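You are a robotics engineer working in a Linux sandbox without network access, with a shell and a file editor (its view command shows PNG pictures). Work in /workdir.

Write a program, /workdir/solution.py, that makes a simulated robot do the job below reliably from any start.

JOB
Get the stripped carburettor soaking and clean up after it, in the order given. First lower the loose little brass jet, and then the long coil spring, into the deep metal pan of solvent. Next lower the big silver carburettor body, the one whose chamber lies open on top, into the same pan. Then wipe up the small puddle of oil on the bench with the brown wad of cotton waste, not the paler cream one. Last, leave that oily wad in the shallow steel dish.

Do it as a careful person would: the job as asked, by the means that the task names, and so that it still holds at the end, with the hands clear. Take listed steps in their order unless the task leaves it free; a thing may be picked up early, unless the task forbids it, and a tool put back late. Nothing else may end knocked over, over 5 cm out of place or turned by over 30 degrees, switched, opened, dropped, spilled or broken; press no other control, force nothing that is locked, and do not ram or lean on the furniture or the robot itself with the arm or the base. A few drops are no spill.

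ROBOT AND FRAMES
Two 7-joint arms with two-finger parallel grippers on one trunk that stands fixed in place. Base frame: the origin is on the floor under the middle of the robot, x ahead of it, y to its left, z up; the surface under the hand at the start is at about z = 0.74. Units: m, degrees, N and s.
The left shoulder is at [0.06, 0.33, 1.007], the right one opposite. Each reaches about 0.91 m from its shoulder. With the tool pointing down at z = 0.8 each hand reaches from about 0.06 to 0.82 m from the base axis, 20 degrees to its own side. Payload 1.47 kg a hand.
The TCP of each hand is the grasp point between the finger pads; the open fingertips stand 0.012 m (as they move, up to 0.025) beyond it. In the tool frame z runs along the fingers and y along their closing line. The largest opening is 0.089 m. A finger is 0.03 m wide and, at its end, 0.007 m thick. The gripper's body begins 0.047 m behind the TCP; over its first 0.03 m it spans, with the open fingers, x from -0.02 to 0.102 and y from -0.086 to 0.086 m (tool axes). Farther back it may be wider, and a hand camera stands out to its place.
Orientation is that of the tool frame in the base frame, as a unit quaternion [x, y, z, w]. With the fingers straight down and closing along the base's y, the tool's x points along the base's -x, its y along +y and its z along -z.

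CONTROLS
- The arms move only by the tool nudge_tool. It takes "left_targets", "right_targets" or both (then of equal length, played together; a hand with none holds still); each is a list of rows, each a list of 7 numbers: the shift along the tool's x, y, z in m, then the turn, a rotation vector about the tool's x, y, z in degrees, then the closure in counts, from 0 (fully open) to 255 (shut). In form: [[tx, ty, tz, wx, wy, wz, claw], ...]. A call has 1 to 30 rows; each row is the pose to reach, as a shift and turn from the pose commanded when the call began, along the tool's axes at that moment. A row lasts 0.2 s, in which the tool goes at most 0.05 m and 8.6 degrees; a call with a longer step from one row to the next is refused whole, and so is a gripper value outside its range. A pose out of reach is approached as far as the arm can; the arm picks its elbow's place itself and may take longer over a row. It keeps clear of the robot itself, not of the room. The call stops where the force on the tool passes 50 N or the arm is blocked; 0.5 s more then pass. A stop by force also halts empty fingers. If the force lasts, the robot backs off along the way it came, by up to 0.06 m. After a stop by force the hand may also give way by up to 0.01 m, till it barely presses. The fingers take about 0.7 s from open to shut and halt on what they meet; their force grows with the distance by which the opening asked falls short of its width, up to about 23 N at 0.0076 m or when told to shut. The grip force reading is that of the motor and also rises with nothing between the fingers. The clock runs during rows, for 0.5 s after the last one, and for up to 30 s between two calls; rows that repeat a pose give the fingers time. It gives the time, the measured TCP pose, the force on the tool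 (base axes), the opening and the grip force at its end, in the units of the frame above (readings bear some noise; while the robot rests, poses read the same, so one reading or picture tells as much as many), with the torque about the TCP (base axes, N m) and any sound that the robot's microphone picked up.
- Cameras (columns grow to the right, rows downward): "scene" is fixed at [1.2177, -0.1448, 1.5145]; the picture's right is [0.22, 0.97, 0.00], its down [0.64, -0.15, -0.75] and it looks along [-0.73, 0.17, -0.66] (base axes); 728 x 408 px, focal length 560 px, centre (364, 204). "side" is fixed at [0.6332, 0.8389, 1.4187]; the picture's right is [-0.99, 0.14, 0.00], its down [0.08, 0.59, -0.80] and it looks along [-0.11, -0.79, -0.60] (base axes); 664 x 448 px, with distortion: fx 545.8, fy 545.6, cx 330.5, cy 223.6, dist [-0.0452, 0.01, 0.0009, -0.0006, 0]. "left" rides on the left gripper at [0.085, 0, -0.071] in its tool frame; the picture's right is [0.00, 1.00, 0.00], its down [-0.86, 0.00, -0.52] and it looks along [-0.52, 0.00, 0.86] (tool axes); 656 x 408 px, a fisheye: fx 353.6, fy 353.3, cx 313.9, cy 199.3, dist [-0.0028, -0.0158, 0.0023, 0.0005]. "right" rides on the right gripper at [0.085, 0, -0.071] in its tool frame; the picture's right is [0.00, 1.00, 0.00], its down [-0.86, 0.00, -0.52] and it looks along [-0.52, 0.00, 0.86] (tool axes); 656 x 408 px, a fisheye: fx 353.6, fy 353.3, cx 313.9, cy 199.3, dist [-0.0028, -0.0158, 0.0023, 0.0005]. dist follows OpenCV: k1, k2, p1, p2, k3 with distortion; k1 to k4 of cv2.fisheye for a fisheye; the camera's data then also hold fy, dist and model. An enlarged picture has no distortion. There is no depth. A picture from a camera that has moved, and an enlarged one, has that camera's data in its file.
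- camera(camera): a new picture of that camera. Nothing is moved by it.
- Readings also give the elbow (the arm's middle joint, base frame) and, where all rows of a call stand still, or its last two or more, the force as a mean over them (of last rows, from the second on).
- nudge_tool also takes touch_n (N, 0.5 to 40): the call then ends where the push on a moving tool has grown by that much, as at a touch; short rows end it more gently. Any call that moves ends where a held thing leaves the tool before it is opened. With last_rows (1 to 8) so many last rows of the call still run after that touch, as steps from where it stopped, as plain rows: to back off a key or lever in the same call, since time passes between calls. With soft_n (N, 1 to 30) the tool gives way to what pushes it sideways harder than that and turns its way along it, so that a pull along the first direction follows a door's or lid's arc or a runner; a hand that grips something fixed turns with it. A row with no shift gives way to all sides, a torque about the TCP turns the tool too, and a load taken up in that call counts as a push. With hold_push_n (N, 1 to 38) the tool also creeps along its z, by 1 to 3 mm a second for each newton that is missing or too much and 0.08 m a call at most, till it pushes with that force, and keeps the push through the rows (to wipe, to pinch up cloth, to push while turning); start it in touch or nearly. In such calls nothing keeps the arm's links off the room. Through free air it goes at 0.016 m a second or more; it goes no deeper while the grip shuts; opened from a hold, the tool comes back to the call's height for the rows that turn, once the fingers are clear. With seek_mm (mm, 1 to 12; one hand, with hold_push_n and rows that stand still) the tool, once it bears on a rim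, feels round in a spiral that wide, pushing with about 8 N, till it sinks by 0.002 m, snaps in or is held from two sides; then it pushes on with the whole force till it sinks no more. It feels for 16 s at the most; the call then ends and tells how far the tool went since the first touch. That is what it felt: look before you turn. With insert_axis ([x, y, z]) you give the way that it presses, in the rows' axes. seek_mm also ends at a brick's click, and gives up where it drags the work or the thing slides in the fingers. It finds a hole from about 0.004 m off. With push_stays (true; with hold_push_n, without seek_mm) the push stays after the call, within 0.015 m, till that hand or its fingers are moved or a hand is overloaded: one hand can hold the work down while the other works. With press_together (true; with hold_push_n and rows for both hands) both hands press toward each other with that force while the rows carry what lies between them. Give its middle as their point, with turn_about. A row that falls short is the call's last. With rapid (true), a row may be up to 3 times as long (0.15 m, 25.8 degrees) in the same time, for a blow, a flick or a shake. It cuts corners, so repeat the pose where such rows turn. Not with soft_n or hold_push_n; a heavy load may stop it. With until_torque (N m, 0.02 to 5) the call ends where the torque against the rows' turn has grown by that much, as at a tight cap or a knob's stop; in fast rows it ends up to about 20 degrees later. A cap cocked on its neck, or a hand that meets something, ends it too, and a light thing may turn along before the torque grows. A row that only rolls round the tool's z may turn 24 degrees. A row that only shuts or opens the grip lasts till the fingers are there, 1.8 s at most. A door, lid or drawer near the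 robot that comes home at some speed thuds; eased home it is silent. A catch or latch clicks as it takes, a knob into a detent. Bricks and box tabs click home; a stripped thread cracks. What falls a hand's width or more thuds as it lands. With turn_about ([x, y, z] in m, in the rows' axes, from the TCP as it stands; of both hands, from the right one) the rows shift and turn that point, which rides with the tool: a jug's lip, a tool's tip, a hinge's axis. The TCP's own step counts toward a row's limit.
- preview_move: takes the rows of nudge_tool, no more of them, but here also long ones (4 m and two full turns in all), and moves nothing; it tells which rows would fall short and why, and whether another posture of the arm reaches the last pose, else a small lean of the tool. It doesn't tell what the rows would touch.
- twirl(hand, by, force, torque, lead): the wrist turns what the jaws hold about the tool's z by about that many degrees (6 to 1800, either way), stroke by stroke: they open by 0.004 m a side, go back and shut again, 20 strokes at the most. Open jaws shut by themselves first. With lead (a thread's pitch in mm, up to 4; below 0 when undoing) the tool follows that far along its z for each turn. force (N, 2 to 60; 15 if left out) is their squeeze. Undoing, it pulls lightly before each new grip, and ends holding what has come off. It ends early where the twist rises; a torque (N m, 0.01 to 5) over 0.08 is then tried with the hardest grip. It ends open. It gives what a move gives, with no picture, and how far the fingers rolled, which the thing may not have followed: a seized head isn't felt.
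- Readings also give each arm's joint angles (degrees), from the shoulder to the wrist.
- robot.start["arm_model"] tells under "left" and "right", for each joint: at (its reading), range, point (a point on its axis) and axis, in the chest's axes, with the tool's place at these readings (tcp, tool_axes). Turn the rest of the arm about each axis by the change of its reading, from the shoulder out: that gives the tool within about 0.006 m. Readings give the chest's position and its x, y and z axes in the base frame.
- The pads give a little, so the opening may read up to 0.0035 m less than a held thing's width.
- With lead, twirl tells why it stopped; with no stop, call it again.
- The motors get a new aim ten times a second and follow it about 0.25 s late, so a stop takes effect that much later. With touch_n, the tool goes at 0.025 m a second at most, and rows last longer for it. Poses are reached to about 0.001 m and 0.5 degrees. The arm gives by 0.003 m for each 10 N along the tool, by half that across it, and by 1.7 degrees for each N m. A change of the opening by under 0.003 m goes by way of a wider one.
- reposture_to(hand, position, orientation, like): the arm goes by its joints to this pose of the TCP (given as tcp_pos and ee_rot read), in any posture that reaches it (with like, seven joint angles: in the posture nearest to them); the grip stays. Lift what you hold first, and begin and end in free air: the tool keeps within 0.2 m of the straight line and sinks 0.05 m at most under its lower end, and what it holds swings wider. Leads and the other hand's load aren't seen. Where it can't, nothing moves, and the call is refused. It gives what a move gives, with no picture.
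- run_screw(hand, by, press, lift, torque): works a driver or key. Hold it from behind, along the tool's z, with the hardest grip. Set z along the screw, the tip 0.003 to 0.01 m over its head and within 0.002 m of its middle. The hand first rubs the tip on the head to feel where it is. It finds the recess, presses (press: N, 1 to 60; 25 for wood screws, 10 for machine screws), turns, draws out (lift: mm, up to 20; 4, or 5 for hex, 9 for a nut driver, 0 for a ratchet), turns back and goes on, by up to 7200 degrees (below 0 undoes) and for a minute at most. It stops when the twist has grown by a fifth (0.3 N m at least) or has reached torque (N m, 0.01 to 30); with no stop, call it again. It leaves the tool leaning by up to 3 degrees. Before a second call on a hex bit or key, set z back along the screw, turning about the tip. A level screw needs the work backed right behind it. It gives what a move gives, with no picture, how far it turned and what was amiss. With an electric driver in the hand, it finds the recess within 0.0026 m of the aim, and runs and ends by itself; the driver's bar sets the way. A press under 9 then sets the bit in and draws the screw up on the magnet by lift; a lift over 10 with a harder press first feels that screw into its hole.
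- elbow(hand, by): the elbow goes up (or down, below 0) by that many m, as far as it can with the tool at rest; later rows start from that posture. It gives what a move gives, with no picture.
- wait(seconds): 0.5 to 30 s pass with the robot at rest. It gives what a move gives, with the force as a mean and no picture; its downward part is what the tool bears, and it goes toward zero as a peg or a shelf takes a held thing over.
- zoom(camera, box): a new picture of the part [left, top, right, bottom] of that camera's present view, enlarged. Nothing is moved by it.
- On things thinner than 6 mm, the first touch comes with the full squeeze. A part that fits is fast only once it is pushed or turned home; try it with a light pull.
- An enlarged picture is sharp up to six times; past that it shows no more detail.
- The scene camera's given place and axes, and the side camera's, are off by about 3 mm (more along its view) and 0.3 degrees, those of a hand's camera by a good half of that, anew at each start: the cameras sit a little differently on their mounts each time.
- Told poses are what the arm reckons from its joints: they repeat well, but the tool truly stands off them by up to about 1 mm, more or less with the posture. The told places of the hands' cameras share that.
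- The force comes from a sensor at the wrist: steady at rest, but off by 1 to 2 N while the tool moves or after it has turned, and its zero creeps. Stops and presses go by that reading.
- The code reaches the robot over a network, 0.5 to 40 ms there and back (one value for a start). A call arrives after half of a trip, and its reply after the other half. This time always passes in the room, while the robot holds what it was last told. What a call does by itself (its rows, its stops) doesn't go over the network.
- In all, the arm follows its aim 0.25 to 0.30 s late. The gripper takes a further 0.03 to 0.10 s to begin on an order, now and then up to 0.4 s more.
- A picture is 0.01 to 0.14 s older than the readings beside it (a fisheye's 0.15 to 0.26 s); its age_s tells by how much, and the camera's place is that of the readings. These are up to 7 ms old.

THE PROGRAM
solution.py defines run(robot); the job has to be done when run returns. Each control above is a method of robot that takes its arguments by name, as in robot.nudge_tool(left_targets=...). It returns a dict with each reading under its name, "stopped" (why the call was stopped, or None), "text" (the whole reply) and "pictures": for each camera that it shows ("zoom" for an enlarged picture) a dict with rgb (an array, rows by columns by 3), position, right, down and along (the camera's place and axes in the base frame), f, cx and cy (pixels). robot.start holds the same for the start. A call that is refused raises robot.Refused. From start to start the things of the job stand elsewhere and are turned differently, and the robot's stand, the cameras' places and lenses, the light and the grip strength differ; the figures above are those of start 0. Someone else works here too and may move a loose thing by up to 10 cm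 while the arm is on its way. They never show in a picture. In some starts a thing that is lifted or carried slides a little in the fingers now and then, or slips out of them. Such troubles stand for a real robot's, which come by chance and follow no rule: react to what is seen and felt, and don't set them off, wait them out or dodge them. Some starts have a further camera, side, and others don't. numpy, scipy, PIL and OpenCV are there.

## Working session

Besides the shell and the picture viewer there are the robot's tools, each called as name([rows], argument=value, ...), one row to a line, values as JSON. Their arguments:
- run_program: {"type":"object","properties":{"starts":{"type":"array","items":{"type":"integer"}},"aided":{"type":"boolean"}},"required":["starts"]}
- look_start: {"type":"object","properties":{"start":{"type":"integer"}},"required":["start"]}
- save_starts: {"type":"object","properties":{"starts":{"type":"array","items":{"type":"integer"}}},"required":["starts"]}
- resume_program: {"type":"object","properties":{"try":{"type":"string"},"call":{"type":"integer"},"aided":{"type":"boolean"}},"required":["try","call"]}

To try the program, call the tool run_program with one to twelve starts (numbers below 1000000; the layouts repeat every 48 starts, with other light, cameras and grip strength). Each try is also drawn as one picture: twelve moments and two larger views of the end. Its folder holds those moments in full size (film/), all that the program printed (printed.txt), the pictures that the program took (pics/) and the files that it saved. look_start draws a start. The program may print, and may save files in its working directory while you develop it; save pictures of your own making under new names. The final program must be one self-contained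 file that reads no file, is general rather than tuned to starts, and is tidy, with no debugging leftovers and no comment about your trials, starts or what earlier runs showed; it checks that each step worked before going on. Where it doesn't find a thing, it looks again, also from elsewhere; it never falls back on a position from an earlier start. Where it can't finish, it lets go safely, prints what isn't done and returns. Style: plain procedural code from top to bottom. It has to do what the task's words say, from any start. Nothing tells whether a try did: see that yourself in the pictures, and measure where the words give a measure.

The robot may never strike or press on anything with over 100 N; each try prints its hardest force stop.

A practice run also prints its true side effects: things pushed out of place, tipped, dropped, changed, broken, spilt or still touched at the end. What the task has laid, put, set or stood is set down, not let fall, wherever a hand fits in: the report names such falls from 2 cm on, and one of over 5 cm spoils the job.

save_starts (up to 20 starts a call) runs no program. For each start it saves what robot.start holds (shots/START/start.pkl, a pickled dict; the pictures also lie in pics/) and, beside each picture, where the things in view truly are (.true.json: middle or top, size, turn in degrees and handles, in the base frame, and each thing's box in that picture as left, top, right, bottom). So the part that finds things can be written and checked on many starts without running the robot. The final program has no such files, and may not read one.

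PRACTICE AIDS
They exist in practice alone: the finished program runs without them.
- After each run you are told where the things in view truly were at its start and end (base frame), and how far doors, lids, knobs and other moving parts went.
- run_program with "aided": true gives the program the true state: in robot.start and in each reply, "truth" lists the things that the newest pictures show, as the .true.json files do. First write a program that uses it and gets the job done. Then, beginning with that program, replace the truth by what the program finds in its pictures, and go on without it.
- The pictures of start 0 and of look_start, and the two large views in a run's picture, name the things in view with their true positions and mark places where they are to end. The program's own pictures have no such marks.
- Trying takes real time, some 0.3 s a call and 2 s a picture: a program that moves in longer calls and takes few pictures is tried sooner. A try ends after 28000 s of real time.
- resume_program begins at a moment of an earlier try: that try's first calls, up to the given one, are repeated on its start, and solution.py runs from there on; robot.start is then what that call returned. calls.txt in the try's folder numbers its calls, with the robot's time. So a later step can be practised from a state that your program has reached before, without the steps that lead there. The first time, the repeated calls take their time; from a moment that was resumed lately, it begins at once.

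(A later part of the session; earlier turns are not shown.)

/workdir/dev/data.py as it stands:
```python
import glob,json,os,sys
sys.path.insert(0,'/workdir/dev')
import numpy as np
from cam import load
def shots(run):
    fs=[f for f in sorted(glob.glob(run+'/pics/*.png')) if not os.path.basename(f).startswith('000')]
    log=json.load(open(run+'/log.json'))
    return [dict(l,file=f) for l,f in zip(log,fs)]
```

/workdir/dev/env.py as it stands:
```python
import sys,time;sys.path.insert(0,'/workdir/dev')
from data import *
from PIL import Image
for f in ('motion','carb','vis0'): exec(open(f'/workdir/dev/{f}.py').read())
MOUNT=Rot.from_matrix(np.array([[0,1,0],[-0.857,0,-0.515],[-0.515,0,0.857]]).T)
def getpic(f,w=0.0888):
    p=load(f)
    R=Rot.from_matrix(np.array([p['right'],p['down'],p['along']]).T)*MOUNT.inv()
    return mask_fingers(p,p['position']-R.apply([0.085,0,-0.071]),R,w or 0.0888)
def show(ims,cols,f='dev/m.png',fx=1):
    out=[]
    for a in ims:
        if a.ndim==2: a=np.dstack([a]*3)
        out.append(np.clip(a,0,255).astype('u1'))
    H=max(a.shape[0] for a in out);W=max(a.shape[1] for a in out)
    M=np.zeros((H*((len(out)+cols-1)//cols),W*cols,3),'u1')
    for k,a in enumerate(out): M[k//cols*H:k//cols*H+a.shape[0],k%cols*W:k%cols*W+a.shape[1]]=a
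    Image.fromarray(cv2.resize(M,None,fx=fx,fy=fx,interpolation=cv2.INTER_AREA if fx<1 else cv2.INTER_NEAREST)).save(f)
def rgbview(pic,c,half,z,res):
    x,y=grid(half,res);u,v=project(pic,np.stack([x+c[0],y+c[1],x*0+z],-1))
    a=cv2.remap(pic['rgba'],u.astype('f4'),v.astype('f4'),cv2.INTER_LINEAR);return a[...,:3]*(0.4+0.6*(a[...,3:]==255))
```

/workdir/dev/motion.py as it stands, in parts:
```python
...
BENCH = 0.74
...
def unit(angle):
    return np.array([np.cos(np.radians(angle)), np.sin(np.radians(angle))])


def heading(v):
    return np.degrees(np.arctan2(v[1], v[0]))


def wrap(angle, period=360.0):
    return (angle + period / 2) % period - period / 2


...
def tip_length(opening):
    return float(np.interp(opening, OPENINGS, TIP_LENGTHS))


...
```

View /workdir/dev/m.png

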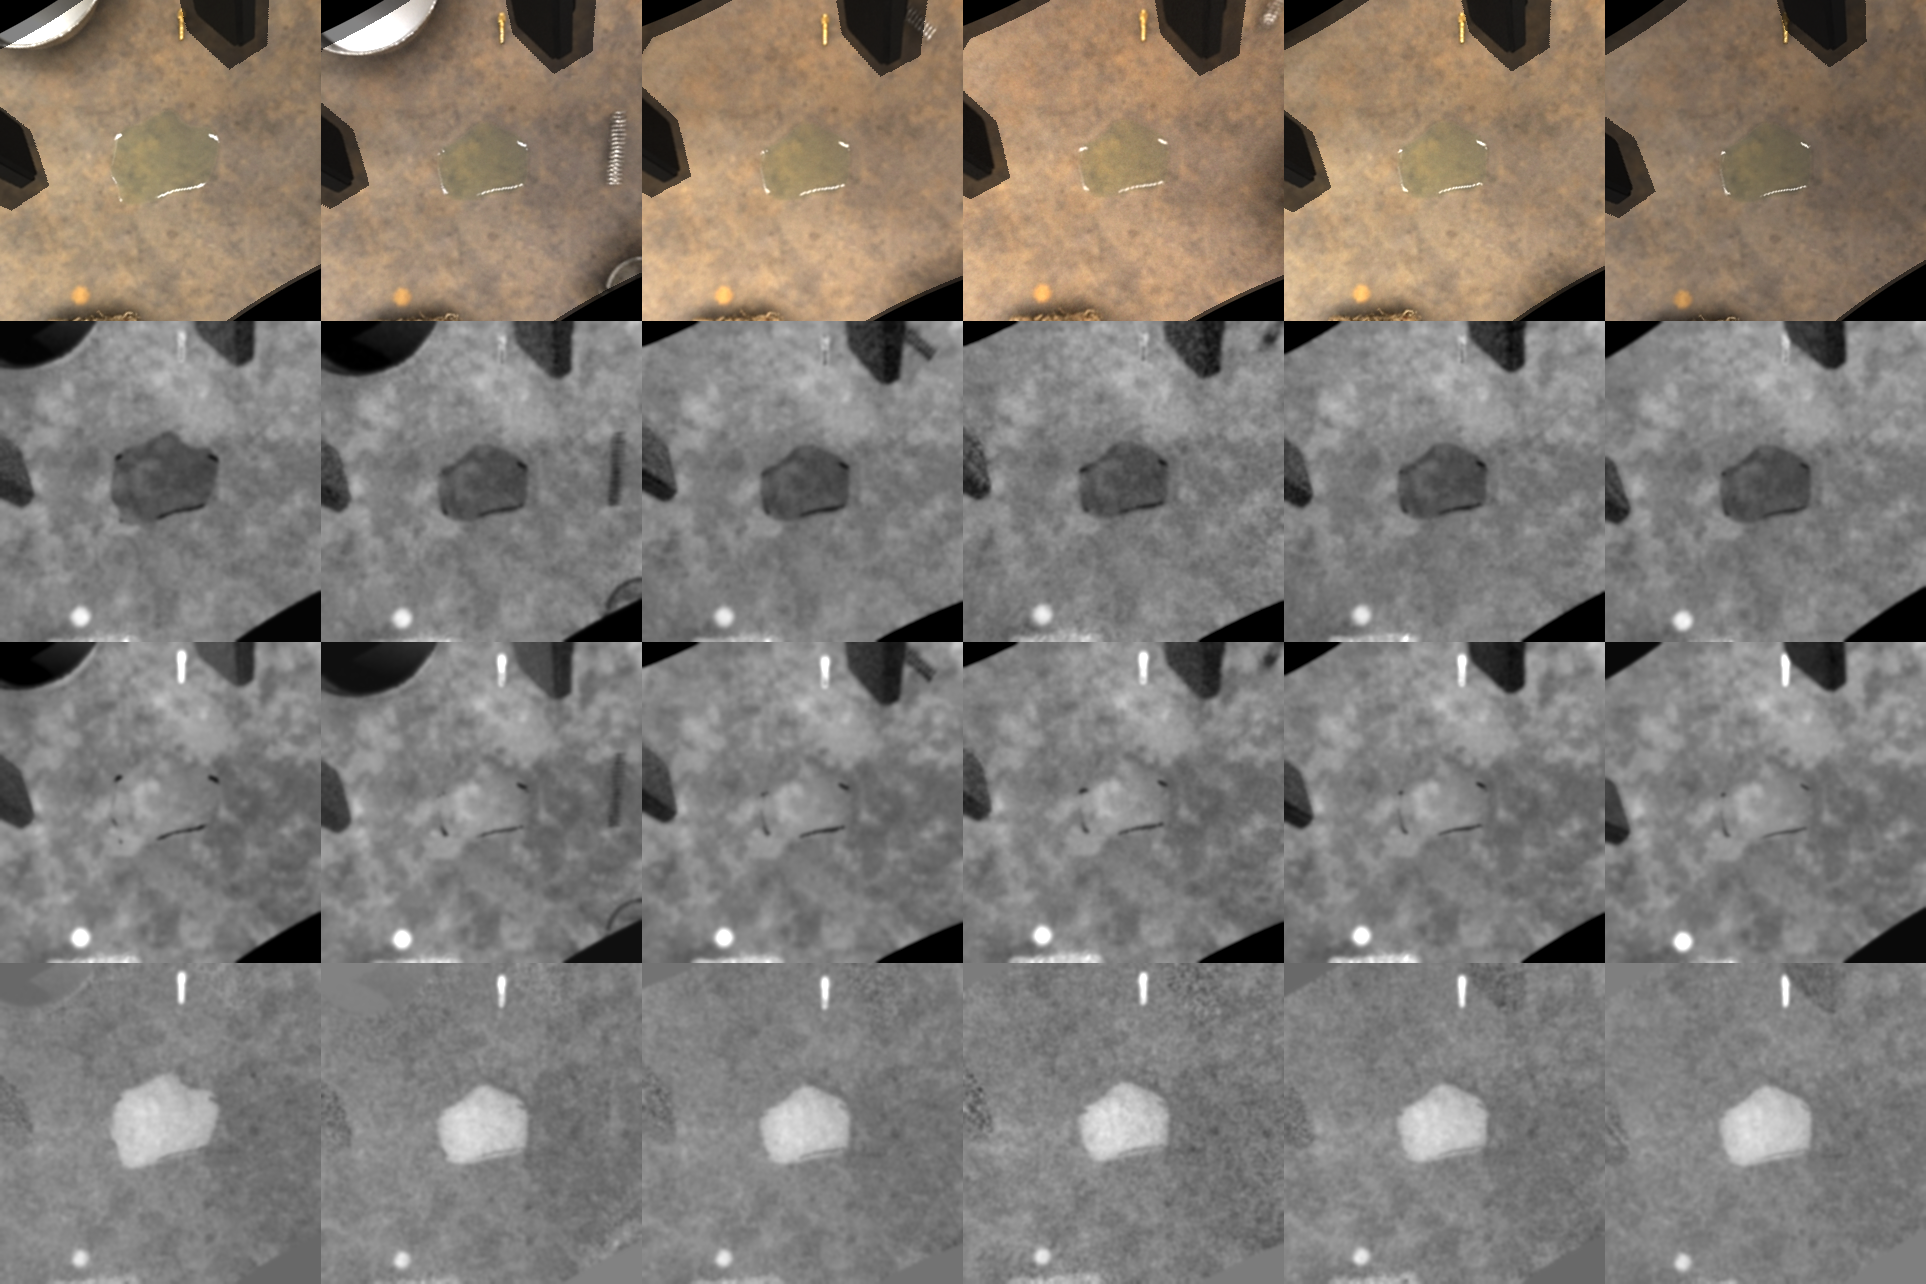

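```bash
cd /workdir && cat > dev/vis0.py <<'EOF'

def project(pic, points):
    """Pixel columns and rows of base-frame points; far outside the picture for points not in front."""
    d = np.asarray(points, "f4") - np.float32(pic["position"])
    x, y, z = (d @ np.float32(pic[axis]) for axis in ("right", "down", "along"))
    if pic.get("model") == "fisheye":
        r = np.maximum(np.hypot(x, y), 1e-9)
        t = np.arctan2(r, z)
        scale = t * np.polyval(np.float32([*pic["dist"][::-1], 1]), t * t) / r
    else:
        scale = 1 / np.maximum(z, 1e-6)
    scale = np.where(z > 0.01, scale, 1e3)
    return pic["cx"] - 0.5 + pic["f"] * x * scale, pic["cy"] - 0.5 + pic.get("fy", pic["f"]) * y * scale


def mask_fingers(pic, pos, rot, opening):
    half, tip = opening / 2, tip_length(opening)
    free = np.full(pic["rgb"].shape[:2], 255, np.uint8)
    for side in (1, -1):
        finger = [(y, z) for y in (half - 0.002, half + 0.015) for z in (tip + 0.002, tip - 0.045)]
        link = [(half - 0.002, tip - 0.04), (half + 0.018, tip - 0.04), (0.0, -0.047), (0.053 + 0.4 * opening, -0.035 - 0.35 * opening)]
        for part in (finger, link):
            corners = pos + rot.apply([(x, side * y, z) for y, z in part for x in (-0.016, 0.016)])
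            cv2.fillConvexPoly(free, cv2.convexHull(np.stack(project(pic, corners), -1).astype(np.int32)), 0)
    return dict(pic, rgba=np.dstack([pic["rgb"], free]))


def grid(half, res):
    steps = np.arange(-round(half / res), round(half / res) + 1, dtype="f4") * res
    return np.meshgrid(steps, steps, indexing="ij")


def turned_grid(half, res, yaw):
    x, y = grid(half, res)
    c, s = np.float32(unit(yaw))
    return x * c + y * s, y * c - x * s


def sample(pic, points):
    """Log brightness, redness and olive tint at base-frame points, and which of them are in view."""
    u, v = project(pic, points)
    rgba = cv2.remap(pic["rgba"], u.astype("f4"), v.astype("f4"), cv2.INTER_LINEAR)
    r, g, b = np.moveaxis(np.log(rgba[..., :3].astype("f4") + 8), -1, 0)
    return (r + g + b) / 3, r - g, (r + g) / 2 - b - 1.6 * (r - g), rgba[..., 3] == 255


def top_view(pic, centre, half, z, res):
    """The picture laid onto the level plane z, rows along x; the colours are relative to the bench's."""
    x, y = grid(half, res)
    *layers, seen = sample(pic, np.stack([x + centre[0], y + centre[1], np.full_like(x, z)], -1))
    seen &= np.hypot(x + centre[0] - pic["position"][0], y + centre[1] - pic["position"][1]) < 1.4 * (pic["position"][2] - z)
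    seen = cv2.erode(seen.astype(np.uint8), np.ones((5, 5))) > 0
    return *((layer - np.median(layer[seen] if seen.any() else layer)) * seen for layer in layers), seen


def blur(image, sigma):
    return cv2.GaussianBlur(np.float32(image), (0, 0), sigma)


def mean_over(image, shape):
    return cv2.filter2D(np.float32(image), -1, np.float32(shape / abs(shape).sum()), borderType=cv2.BORDER_CONSTANT)


def roughness(light, seen, sigma):
    return abs(light - blur(light, sigma) / (blur(seen, sigma) + 1e-6)) * seen


def peak(score, centre, res):
    index = np.unravel_index(np.argmax(score), score.shape)
    return float(score[index]), np.asarray(centre)[:2] + (np.array(index) - len(score) // 2) * res


def best_turn(score_at, centre, res, period, step):
    """Best (score, xy, yaw) over turns, first in coarse steps and then in finer ones."""
    best = max(((*peak(score_at(yaw), centre, res), yaw) for yaw in np.arange(0, period, step)), key=lambda hit: hit[0])
    for step in (step / 2, step / 4, step / 8):
        near = [(*peak(score_at(yaw), centre, res), yaw) for yaw in (best[2] - step, best[2] + step)]
        best = max([best, *near], key=lambda hit: hit[0])
    return best


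def ring_score(light, seen, radius, res):
    """How much of the visible part of a circle of that radius follows an edge."""
    dx, dy = np.gradient(blur(light, 0.8))
    inside = cv2.erode(seen.astype(np.uint8), np.ones((5, 5)))
    weight = inside / (dx * dx + dy * dy + 0.03 ** 2)
    x, y = grid(radius + 0.008, res)
    ring, angle = np.exp(-((np.hypot(x, y) - radius) / 0.003) ** 2), 2 * np.arctan2(y, x)
    fit = mean_over(weight * (dx * dx - dy * dy), ring * np.cos(angle)) + mean_over(weight * 2 * dx * dy, ring * np.sin(angle))
    return fit * 2 / np.pi / np.maximum(mean_over(inside, ring), 0.5)


def spot_pan(pic, centre, half):
    res = 0.0015
    light, _, olive, seen = top_view(pic, centre, half + 0.1, PAN_RIM, res)
    solvent = mean_over(olive > 0.12, np.hypot(*grid(0.09, res)) < 0.09)
    return *peak(ring_score(light, seen, PAN_RADIUS, res) * np.clip(solvent / 0.05, 0.3, 1), centre, res), 0.0


def spot_dish(pic, centre, half):
    res = 0.0015
    light, red, olive, seen = top_view(pic, centre, half + 0.08, DISH_RIM, res)
    solvent = mean_over(olive > 0.12, np.hypot(*grid(0.07, res)) < 0.07)
    return *peak(ring_score(light, seen, DISH_RADIUS, res) * (solvent < 0.15), centre, res), 0.0


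def spot_jet(pic, centre, half):
    res = 0.001
    light, _, olive, seen = top_view(pic, centre, half, BENCH + 0.0035, res)
    radius = np.hypot(*grid(0.035, res))
    around = (radius > 0.018) & (radius < 0.035)
    plain = np.exp(-mean_over(np.maximum(roughness(light, seen, 3) - 0.06, 0), around) / 0.02 - np.maximum(mean_over(light, around) - 0.3, 0) / 0.2)
    brass = np.clip(olive, 0, 0.5)

    def score_at(yaw):
        along, across = map(abs, turned_grid(0.024, res, yaw))
        body = (along < 0.014) & (across < 0.003)
        margin = (along < 0.022) & (across < 0.011) & ((along > 0.016) | (across > 0.005))
        return (mean_over(brass, body) - 1.5 * mean_over(brass, margin)) * plain * (mean_over(seen, body) > 0.95)
    return best_turn(score_at, centre, res, 180, 20)


def spot_spring(pic, centre, half):
    res = 0.001
    light, _, _, seen = top_view(pic, centre, half, BENCH + 0.008, res)
    fine = (light - blur(light, 2) / (blur(seen, 2) + 1e-6)) * seen
    dx, dy = np.gradient(fine)

    def score_at(yaw):
        c, s = np.float32(unit(yaw))
        coils = np.minimum(abs(dx * c + dy * s), 0.15) - np.minimum(abs(dy * c - dx * s), 0.15)
        along, across = map(abs, turned_grid(0.05, res, yaw))
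        body = (along < 0.036) & (across < 0.007)
        margin = (along < 0.046) & (across < 0.02) & ((along > 0.039) | (across > 0.01))
        return mean_over(coils, body) - mean_over(abs(coils), margin)
    return best_turn(score_at, centre, res, 180, 15)


def flange_pattern(yaw, res):
    """Expected brightness and redness of the open chamber's flange, with the weights of their pixels."""
    x, y = (1000 * axis for axis in turned_grid(0.036, res, yaw))
    opening = np.hypot(np.maximum(abs(x) - 15.7, 0), np.maximum(abs(y) - 14.7, 0)) - 8
    outline = np.minimum(np.maximum(abs(x) - 28.6, abs(y) - 27.5), np.hypot(abs(x) - 26.2, abs(y) - 24.9) - 4.8)
    gasket = np.min([np.hypot((x - a) / c, (y - b) / d) for a, b, c, d in GASKET], 0) < 1
    face = (opening > 0) & (outline < 0)
    band = (opening > -4) & (outline < 3)
    light, red = np.float32(face & ~gasket), np.float32(gasket)
    return (light - light[band].mean()) * band, (red - red[face].mean()) * face, band


def spot_flange(pic, centre, half):
    res = 0.001 if half > 0.06 else 0.0005
    light, red, _, seen = top_view(pic, centre, half + 0.036, FLANGE_TOP, res)

    def score_at(yaw):
        bright, gasket, band = flange_pattern(yaw, res)
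        spread = np.sqrt(np.maximum(mean_over(light ** 2, band) - mean_over(light, band) ** 2, 0))
        return mean_over(light, bright) / (spread + 0.1) + mean_over(np.clip(red, -0.2, 0.2), gasket) / 0.25
    return best_turn(score_at, centre, res, 360, 10)


def largest_patch(mask, centre, res):
    """Base-frame xy of the cells of the largest connected patch in a top view."""
    count, labels, stats, _ = cv2.connectedComponentsWithStats(mask.astype(np.uint8))
    if count < 2:
        return np.zeros((0, 2))
    return np.asarray(centre)[:2] + (np.argwhere(labels == 1 + np.argmax(stats[1:, cv2.CC_STAT_AREA])) - len(mask) // 2) * res


def spot_wad(pic, centre, half):
    res = 0.001
    light, red, olive, seen = top_view(pic, centre, half + 0.07, BENCH + 0.022, res)
    threads = blur(np.minimum(roughness(light, seen, 2), 0.2), 3)
    brown = (blur(red, 4) > -0.03) & (blur(olive, 4) > 0.02) & (blur(light, 6) < 0.6)
    tangle = (threads > max(0.035, 2.5 * np.median(threads[seen]) if seen.any() else 0)) & brown
    tangle = cv2.morphologyEx(np.uint8(tangle), cv2.MORPH_CLOSE, np.uint8(np.hypot(*grid(0.004, res)) < 0.0045))
    cells = largest_patch(cv2.morphologyEx(tangle, cv2.MORPH_OPEN, np.uint8(np.hypot(*grid(0.012, res)) < 0.0125)), centre, res)
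    if len(cells) == 0:
        return 0.0, np.asarray(centre)[:2], 0.0
    return len(cells) * res ** 2, cells.mean(0), heading(np.linalg.eigh(np.cov(cells.T))[1][:, 1])


PAN_RIM, PAN_RADIUS = 0.842, 0.096
DISH_RIM, DISH_RADIUS = 0.782, 0.073
FLANGE_TOP = 0.817
GASKET = [(-26.2, 9, 2.3, 8.7), (26.2, -6, 2.3, 8.7), (4, 25.1, 8.7, 2.3), (-8, -25.1, 8.7, 2.3), (10, -25.1, 8.7, 2.3)]
EOF
cat > dev/ev1.py <<'EOF'
exec(open('dev/env.py').read())
names={'pan':'wash pan','dish':'steel parts dish','jet':'main jet','spring':'slide spring','flange':'stripped carburettor','wad':'oily cotton waste'}
what=sys.argv[1];tags=sys.argv[2].split(',');runs=sys.argv[3:]
for run in runs:
    L=shots(run);K={}
    for l in L[::-1]:
        for t in l.get('truth') or []: K[t['name']]=t
    t=K[names[what]];c=np.array(t['centre'][:2]);yaw=t.get('yaw') or 0
    if what=='flange': c=c-0.0058*unit(yaw)
    if what=='jet': yaw+=90
    if what=='wad': cs=np.array(t['corners']);yaw=heading(cs[0]+cs[1]-cs[2]-cs[3])
    out=[];t0=time.time()
    for l in L:
        if l['tag'] not in tags: continue
        p=getpic(l['file'],l['w'])
        if l['tag']=='survey': s,xy,y=globals()['spot_'+what](p,p['position'],0.33)
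        else: s,xy,y=globals()['spot_'+what](p,c+[0.004,-0.003],0.05)
        e=np.round((xy-c)*1000,1)
        out.append(f"{s:.3f} ({e[0]:.1f},{e[1]:.1f}) {wrap(y-yaw,360 if what=='flange' else 180):.0f}" if np.abs(e).max()<25 else f"[{s:.3f} X {xy[0]:.2f},{xy[1]:.2f}]")
    print(run[5:],' | '.join(out),f'{time.time()-t0:.1f}s')
EOF
for w in pan dish jet spring flange wad; do echo == $w; python3 dev/ev1.py $w survey runs/013_*; done
```

```text
== pan
013_start10 [0.275 X 0.45,-0.64] | [0.180 X 0.66,-0.63] | 0.545 (-6.5,-4.1) -88 | 0.785 (-1.9,-4.1) -88 | 0.808 (2.5,-5.1) -88 1.4s
013_start11 [0.265 X 0.45,-0.64] | 0.766 (-1.1,-6.4) -13 | 0.649 (-3.0,-1.0) -13 | 0.851 (1.0,1.9) -13 | 0.527 (3.9,3.3) -13 1.3s
013_start12 [0.355 X 0.44,-0.61] | [0.309 X 0.65,-0.61] | 0.810 (-6.7,-7.7) 31 | 0.837 (-1.5,-4.5) 31 | 0.518 (6.1,-6.3) 31 1.3s
013_start13 [0.332 X 0.43,-0.61] | [0.266 X 0.64,-0.61] | 0.824 (-3.6,-4.8) -3 | 0.817 (2.4,-3.9) -3 | 0.312 (6.6,-2.7) -3 1.3s
013_start8 [0.385 X 0.45,-0.61] | [0.300 X 0.65,-0.61] | 0.835 (-3.6,-1.0) 1 | 0.817 (1.2,-2.7) 1 | 0.603 (5.9,3.1) 1 1.3s
013_start9 [0.256 X 0.43,-0.65] | [0.155 X 0.61,-0.57] | 0.812 (-9.6,-6.8) -32 | 0.839 (-3.1,-5.6) -32 | 0.583 (6.1,-4.7) -32 1.3s
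== dish
013_start10 0.742 (-0.2,6.3) 9 | [0.307 X 0.88,-0.05] | [0.423 X 0.07,0.32] | [0.376 X 0.73,-0.11] | [0.241 X 0.95,-0.10] 1.7s
013_start11 0.649 (-5.8,7.0) 15 | [0.319 X 0.87,-0.05] | [0.421 X 0.07,0.33] | [0.333 X 0.73,-0.11] | [0.242 X 0.92,-0.05] 1.7s
013_start12 0.634 (-6.2,-1.6) -45 | [0.287 X 0.87,-0.01] | [0.424 X 0.07,0.32] | [0.332 X 0.73,-0.06] | [0.251 X 0.95,-0.06] 1.7s
013_start13 0.641 (3.5,2.5) 12 | [0.317 X 0.97,-0.36] | [0.411 X 0.07,0.32] | [0.260 X 0.34,0.19] | [0.380 X 0.49,0.30] 1.7s
013_start8 0.664 (-2.6,0.7) -64 | [0.387 X 0.56,0.21] | 0.729 (-1.1,1.5) -64 | 0.657 (-2.3,1.3) -64 | [0.242 X 0.95,-0.06] 1.8s
013_start9 0.709 (-1.7,-0.3) 5 | [0.271 X 0.94,-0.31] | 0.760 (-1.6,3.7) 5 | 0.760 (3.4,4.9) 5 | [0.238 X 1.00,0.11] 1.7s
== jet
013_start10 0.238 (1.8,2.8) 0 | [0.242 X 0.84,-0.45] | 0.240 (0.0,-3.1) 0 | 0.226 (1.6,-1.1) 5 | [0.097 X 0.92,-0.10] 19.3s
013_start11 0.239 (-0.3,0.5) 0 | [0.222 X 0.83,-0.45] | 0.219 (2.5,-3.0) 0 | 0.194 (2.5,1.4) 5 | [0.110 X 0.92,-0.10] 19.4s
013_start12 0.215 (-3.2,-4.1) -2 | [0.242 X 0.83,-0.40] | 0.220 (-0.2,-0.7) 0 | 0.155 (4.0,-2.5) 18 | [0.086 X 0.92,-0.05] 19.5s
013_start13 0.218 (2.5,2.0) -5 | [0.253 X 0.79,-0.40] | 0.215 (0.4,-0.8) 0 | [0.042 X 0.49,0.52] | [0.085 X 0.87,-0.05] 19.6s
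013_start8 0.236 (-0.6,0.7) 0 | [0.228 X 0.84,-0.40] | 0.215 (1.4,-1.0) 0 | 0.145 (0.7,-3.2) 18 | [0.082 X 0.50,0.21] 19.5s
013_start9 0.237 (-0.7,-1.8) 0 | [0.229 X 0.78,-0.45] | 0.208 (-2.6,0.7) 0 | 0.185 (0.4,1.9) 5 | [0.116 X 0.87,-0.10] 19.3s
== spring
013_start10 [0.007 X 0.37,-0.43] | [0.011 X 0.69,0.12] | 0.024 (2.0,-3.1) 1 | [0.009 X 0.73,-0.10] | [0.021 X 0.98,0.02] 14.3s
013_start11 [0.005 X 0.35,-0.52] | [0.006 X 0.89,-0.08] | 0.014 (4.5,-3.0) -1 | [0.009 X 0.74,-0.10] | [0.020 X 0.98,0.02] 14.4s
013_start12 [0.008 X 0.55,-0.03] | [0.012 X 0.89,-0.03] | [0.005 X 0.09,0.34] | 0.014 (1.0,0.5) -0 | [0.016 X 0.98,0.06] 14.4s
013_start13 [0.010 X 0.19,0.10] | [0.010 X 0.84,-0.02] | [0.008 X 0.20,-0.12] | [0.008 X 0.46,0.37] | [0.023 X 0.93,0.07] 14.3s
013_start8 [0.011 X 0.28,-0.12] | [0.009 X 0.90,-0.03] | [0.005 X 0.10,0.35] | [0.007 X 0.46,0.35] | [0.018 X 0.98,0.06] 14.6s
013_start9 0.017 (0.3,-1.8) -4 | [0.010 X 0.88,-0.41] | 0.008 (-3.6,-0.3) -2 | 0.018 (-0.6,1.9) -4 | [0.019 X 0.93,0.02] 14.4s
== flange
Still running in the background as job /tmp/bash_jobs.1000/4720aa15e506 (pid 3001).
```

```bash
cd /workdir; ls; ls dev; cat /tmp/bash_jobs.1000/4720aa15e506/stdout | tail -60; cat /tmp/bash_jobs.1000/4720aa15e506/rc; ps aux | grep python | head
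```

```text
dev
pics
runs
shots
solution.py
start0
aided1.py
cam.py
carb.py
data.py
data1.py
dbg.py
env.py
ev1.py
exp2.py
exp3.py
exp4.py
exp5.py
exp6.py
exp7.py
kin.py
lib0.py
m.png
m1.png
m_scene_0.png
m_scene_12.png
m_scene_18.png
m_scene_6.png
model_views.py
mont.py
motion.py
reach.py
st1.py
t.py
truth.py
vis0.py
== pan
013_start10 [0.275 X 0.45,-0.64] | [0.180 X 0.66,-0.63] | 0.545 (-6.5,-4.1) -88 | 0.785 (-1.9,-4.1) -88 | 0.808 (2.5,-5.1) -88 1.4s
013_start11 [0.265 X 0.45,-0.64] | 0.766 (-1.1,-6.4) -13 | 0.649 (-3.0,-1.0) -13 | 0.851 (1.0,1.9) -13 | 0.527 (3.9,3.3) -13 1.3s
013_start12 [0.355 X 0.44,-0.61] | [0.309 X 0.65,-0.61] | 0.810 (-6.7,-7.7) 31 | 0.837 (-1.5,-4.5) 31 | 0.518 (6.1,-6.3) 31 1.3s
013_start13 [0.332 X 0.43,-0.61] | [0.266 X 0.64,-0.61] | 0.824 (-3.6,-4.8) -3 | 0.817 (2.4,-3.9) -3 | 0.312 (6.6,-2.7) -3 1.3s
013_start8 [0.385 X 0.45,-0.61] | [0.300 X 0.65,-0.61] | 0.835 (-3.6,-1.0) 1 | 0.817 (1.2,-2.7) 1 | 0.603 (5.9,3.1) 1 1.3s
013_start9 [0.256 X 0.43,-0.65] | [0.155 X 0.61,-0.57] | 0.812 (-9.6,-6.8) -32 | 0.839 (-3.1,-5.6) -32 | 0.583 (6.1,-4.7) -32 1.3s
== dish
013_start10 0.742 (-0.2,6.3) 9 | [0.307 X 0.88,-0.05] | [0.423 X 0.07,0.32] | [0.376 X 0.73,-0.11] | [0.241 X 0.95,-0.10] 1.7s
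013_start11 0.649 (-5.8,7.0) 15 | [0.319 X 0.87,-0.05] | [0.421 X 0.07,0.33] | [0.333 X 0.73,-0.11] | [0.242 X 0.92,-0.05] 1.7s
013_start12 0.634 (-6.2,-1.6) -45 | [0.287 X 0.87,-0.01] | [0.424 X 0.07,0.32] | [0.332 X 0.73,-0.06] | [0.251 X 0.95,-0.06] 1.7s
013_start13 0.641 (3.5,2.5) 12 | [0.317 X 0.97,-0.36] | [0.411 X 0.07,0.32] | [0.260 X 0.34,0.19] | [0.380 X 0.49,0.30] 1.7s
013_start8 0.664 (-2.6,0.7) -64 | [0.387 X 0.56,0.21] | 0.729 (-1.1,1.5) -64 | 0.657 (-2.3,1.3) -64 | [0.242 X 0.95,-0.06] 1.8s
013_start9 0.709 (-1.7,-0.3) 5 | [0.271 X 0.94,-0.31] | 0.760 (-1.6,3.7) 5 | 0.760 (3.4,4.9) 5 | [0.238 X 1.00,0.11] 1.7s
== jet
013_start10 0.238 (1.8,2.8) 0 | [0.242 X 0.84,-0.45] | 0.240 (0.0,-3.1) 0 | 0.226 (1.6,-1.1) 5 | [0.097 X 0.92,-0.10] 19.3s
013_start11 0.239 (-0.3,0.5) 0 | [0.222 X 0.83,-0.45] | 0.219 (2.5,-3.0) 0 | 0.194 (2.5,1.4) 5 | [0.110 X 0.92,-0.10] 19.4s
013_start12 0.215 (-3.2,-4.1) -2 | [0.242 X 0.83,-0.40] | 0.220 (-0.2,-0.7) 0 | 0.155 (4.0,-2.5) 18 | [0.086 X 0.92,-0.05] 19.5s
013_start13 0.218 (2.5,2.0) -5 | [0.253 X 0.79,-0.40] | 0.215 (0.4,-0.8) 0 | [0.042 X 0.49,0.52] | [0.085 X 0.87,-0.05] 19.6s
013_start8 0.236 (-0.6,0.7) 0 | [0.228 X 0.84,-0.40] | 0.215 (1.4,-1.0) 0 | 0.145 (0.7,-3.2) 18 | [0.082 X 0.50,0.21] 19.5s
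013_start9 0.237 (-0.7,-1.8) 0 | [0.229 X 0.78,-0.45] | 0.208 (-2.6,0.7) 0 | 0.185 (0.4,1.9) 5 | [0.116 X 0.87,-0.10] 19.3s
== spring
013_start10 [0.007 X 0.37,-0.43] | [0.011 X 0.69,0.12] | 0.024 (2.0,-3.1) 1 | [0.009 X 0.73,-0.10] | [0.021 X 0.98,0.02] 14.3s
013_start11 [0.005 X 0.35,-0.52] | [0.006 X 0.89,-0.08] | 0.014 (4.5,-3.0) -1 | [0.009 X 0.74,-0.10] | [0.020 X 0.98,0.02] 14.4s
013_start12 [0.008 X 0.55,-0.03] | [0.012 X 0.89,-0.03] | [0.005 X 0.09,0.34] | 0.014 (1.0,0.5) -0 | [0.016 X 0.98,0.06] 14.4s
013_start13 [0.010 X 0.19,0.10] | [0.010 X 0.84,-0.02] | [0.008 X 0.20,-0.12] | [0.008 X 0.46,0.37] | [0.023 X 0.93,0.07] 14.3s
013_start8 [0.011 X 0.28,-0.12] | [0.009 X 0.90,-0.03] | [0.005 X 0.10,0.35] | [0.007 X 0.46,0.35] | [0.018 X 0.98,0.06] 14.6s
013_start9 0.017 (0.3,-1.8) -4 | [0.010 X 0.88,-0.41] | 0.008 (-3.6,-0.3) -2 | 0.018 (-0.6,1.9) -4 | [0.019 X 0.93,0.02] 14.4s
== flange
agent     3050  0.0  0.0   4320  2632 ?        S    06:32   0:00 grep pythoncat: /tmp/bash_jobs.1000/4720aa15e506/rc: No such file or directory
```

```bash
cd /workdir; cat dev/motion.py; cat dev/carb.py
```

```text
import cv2
import numpy as np
from scipy.spatial.transform import Rotation as Rot

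BENCH = 0.74
FLIP = Rot.from_quat([0, 1, 0, 0])
OPENINGS = [0.0, 0.0056, 0.0157, 0.0269, 0.0368, 0.0536, 0.072, 0.0888]
COUNTS = [250, 235, 210, 180, 150, 100, 50, 0]
TIP_LENGTHS = [0.0246, 0.0251, 0.0255, 0.0253, 0.0246, 0.0224, 0.0185, 0.013]
SHUT = 255
state = {}
claw = {"left": 0, "right": 0}


def note(reply):
    state.update({k: v for k, v in reply.items() if k != "pictures"})
    return reply


def unit(angle):
    return np.array([np.cos(np.radians(angle)), np.sin(np.radians(angle))])


def heading(v):
    return np.degrees(np.arctan2(v[1], v[0]))


def wrap(angle, period=360.0):
    return (angle + period / 2) % period - period / 2


def at(xy, z):
    return np.array([xy[0], xy[1], z])


def counts(opening):
    return int(np.interp(opening, OPENINGS, COUNTS))


def tip_length(opening):
    return float(np.interp(opening, OPENINGS, TIP_LENGTHS))


def tcp(hand):
    return np.array(state[hand + "_tcp_pos"])


def tool(hand):
    return Rot.from_quat(state[hand + "_ee_rot"])


def width(hand):
    return state[hand + "_grip_width"]


def shoulder(hand):
    return np.array(state["chest position"]) + state["arm_model"][hand]["point"][0]


def outward(hand, xy):
    return heading(np.asarray(xy)[:2] - shoulder(hand)[:2])


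def tool_rot(yaw, lean=(0.0, 0.0)):
    swing = Rot.from_rotvec([lean[1], -lean[0], 0.0], degrees=True)
    return swing * Rot.from_euler("z", yaw, degrees=True) * FLIP


def yaw_and_lean(hand):
    z = tool(hand).apply([0, 0, 1])
    lean = unit(heading(z)) * np.degrees(np.arccos(np.clip(-z[2], -1, 1)))
    yaw = heading((tool_rot(0, lean).inv() * tool(hand)).apply([1, 0, 0]) * [1, -1, 1])
    wrist = state[hand + "_joint angles"][6] * np.sign(state["arm_model"][hand]["axis"][0][2]) * -1
    near = 180 + outward(hand, tcp(hand)) + wrist
    return near + wrap(yaw - near), lean


def easy_yaw(hand, xy, yaw=None, period=180.0):
    middle = 180 + outward(hand, xy)
    return middle if yaw is None else middle + wrap(yaw - middle, period)


def stretch(hand, pos, rot):
    z = rot.apply([0, 0, 1])
    d = np.asarray(pos) - 0.247 * z - shoulder(hand)
    return np.hypot(d @ z, np.linalg.norm(np.cross(d, z)) - 0.076)


def least_lean(hand, pos, way=None, limit=0.635):
    way = unit(outward(hand, pos)) if way is None else way
    for angle in np.arange(0, 66, 2.0):
        if stretch(hand, pos, tool_rot(0, way * angle)) < limit:
            return way * angle
    return None


def play(robot, hand, poses, grip=None, **options):
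    if grip is not None:
        claw[hand] = grip
    reply = None
    for first in range(0, len(poses), 20):
        p0, back = tcp(hand), tool(hand).inv()
        rows = [[*map(float, back.apply(p - p0)), *map(float, (back * r).as_rotvec(degrees=True)), claw[hand]]
                for p, r in poses[first:first + 20]]
        reply = note(robot.nudge_tool(**{hand + "_targets": rows}, **options))
        if reply["stopped"]:
            break
    return reply


def move(robot, hand, pos, yaw=None, lean=None, grip=None, step=0.04, turn=7.5, rest=0, **options):
    p0 = tcp(hand)
    yaw0, lean0 = yaw_and_lean(hand)
    pos = np.asarray(pos, float)
    yaw = yaw0 if yaw is None else yaw
    lean = lean0 if lean is None else np.asarray(lean, float)
    swing = np.hypot(yaw - yaw0, np.linalg.norm(lean - lean0))
    n = int(np.ceil(max(1, np.linalg.norm(pos - p0) / step, swing / turn)))
    poses = [(p0 + (pos - p0) * s, tool_rot(yaw0 + (yaw - yaw0) * s, lean0 + (lean - lean0) * s))
             for s in np.arange(1, n + 1) / n]
    return play(robot, hand, poses + poses[-1:] * rest, grip, **options)


def set_grip(robot, hand, grip):
    claw[hand] = grip
    return note(robot.nudge_tool(**{hand + "_targets": [[0, 0, 0, 0, 0, 0, grip]] * 2}))


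def square_up(robot, hand, pos):
    side = -np.sign(state["arm_model"][hand]["axis"][0][2])
    like = [float(-side * outward(hand, pos)), -10.0, 0.0, 120.0, 0.0, 70.0, 0.0]
    rot = tool_rot(easy_yaw(hand, pos))
    return note(robot.reposture_to(hand=hand, position=list(map(float, pos)), orientation=list(map(float, rot.as_quat())), like=like))

PAN_RIM, PAN_RADIUS = 0.842, 0.096
REACH = 0.64


def hand_points(pos, rot, opening):
    """Points along the outline of the gripper and its camera, in the base frame."""
    half, tip = opening / 2, tip_length(opening)
    link = np.interp(opening, [0, 0.054, 0.089], [0.05, 0.073, 0.086]), np.interp(opening, [0, 0.054, 0.089], [-0.035, -0.053, -0.071])
    side = np.array([(0.015, half + 0.008, tip), (0.015, half + 0.015, tip - 0.042), (0.008, *link),
                     (0.025, 0.05, -0.047), (0.04, 0.052, -0.165), (0.05, 0.05, -0.25)])
    camera = np.array([(0.04, 0.015, -0.135), (0.075, 0.015, -0.08), (0.093, 0.015, -0.066), (0.112, 0.015, -0.09)])
    box = np.array([(-0.03, 0.018, -0.084), (-0.058, 0.018, -0.084), (-0.058, 0.018, -0.13)])
    chains = [chain * [1, y, 1] for chain in (side, side * [-1, 1, 1], camera, box) for y in (1, -1)]
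    return pos + rot.apply(np.vstack([np.linspace(chain[:-1], chain[1:], 8).reshape(-1, 3) for chain in chains]))


def pan_gap(points, pan):
    radius = np.linalg.norm(points[:, :2] - pan, axis=1)
    return np.hypot(np.maximum(abs(radius - PAN_RADIUS) - 0.003, 0), np.maximum(points[:, 2] - PAN_RIM, 0)).min()


def flange_grip(hand, centre, carb_yaw, way, lean, twist=0):
    """Pose that dips the lower corners of the leaning fingers beside the flange."""
    anchor, z = ((0.0068, 0), 0.801) if way % 180 == 0 else ((0, 0.005), 0.810)
    corner = at(centre + unit(carb_yaw) * anchor[0] + unit(carb_yaw + 90) * anchor[1], z)
    direction = carb_yaw + way + twist
    yaw, lean = easy_yaw(hand, centre, direction + 180, 360), unit(direction) * lean
    return corner + tool_rot(yaw, lean).apply([0.015, 0, -tip_length(0.055)]), yaw, lean


def usable(hand, pose, opening, pan):
    pos, rot = pose[0], tool_rot(*pose[1:])
    return (stretch(hand, pos + [0, 0, 0.02], rot) < REACH and abs(pose[1] - easy_yaw(hand, pos)) < 125
            and pan_gap(hand_points(pos, rot, opening), pan) > 0.008)


def deep_grip(hand, centre, carb_yaw, pan):
    ways = sorted((0, 180), key=lambda way: abs(wrap(carb_yaw + way - outward(hand, centre))))
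    poses = (flange_grip(hand, centre, carb_yaw, way, lean) for way in ways for lean in (40, 35, 45, 30))
    return next((pose for pose in poses if usable(hand, pose, 0.072, pan)), None)


def plan_fetch(hand, centre, carb_yaw, pan):
    grips = [(way, lean, twist) for twist in (0, -8, 8, -15, 15) for lean in (45, 52, 60) for way in (0, 180, -90, 90)]
    grip = next((g for g in grips if usable(hand, flange_grip(hand, centre, carb_yaw, *g), 0.08, pan)), None)
    if grip is None:
        return None
    shifts = [(d, turn, bend) for d in np.arange(0, 0.16, 0.02) for turn in range(-60, 61, 15) for bend in (0, -30, 30, -60, 60)]
    for d, turn, bend in sorted(shifts, key=lambda s: s[0] + abs(s[1]) / 1500 + abs(s[2]) / 6000):
        goal = centre - unit(outward(hand, centre) + bend) * d
        spare = goal + unit(outward(hand, goal)) * 0.012
        pose = flange_grip(hand, goal, carb_yaw + grip[2] + turn, *grip[:2])
        if (np.linalg.norm(goal - pan) > 0.18 and usable(hand, pose, 0.08, pan)
                and deep_grip(hand, spare, carb_yaw + grip[2] + turn, pan)):
            return flange_grip(hand, centre, carb_yaw, *grip), pose
    return None
```

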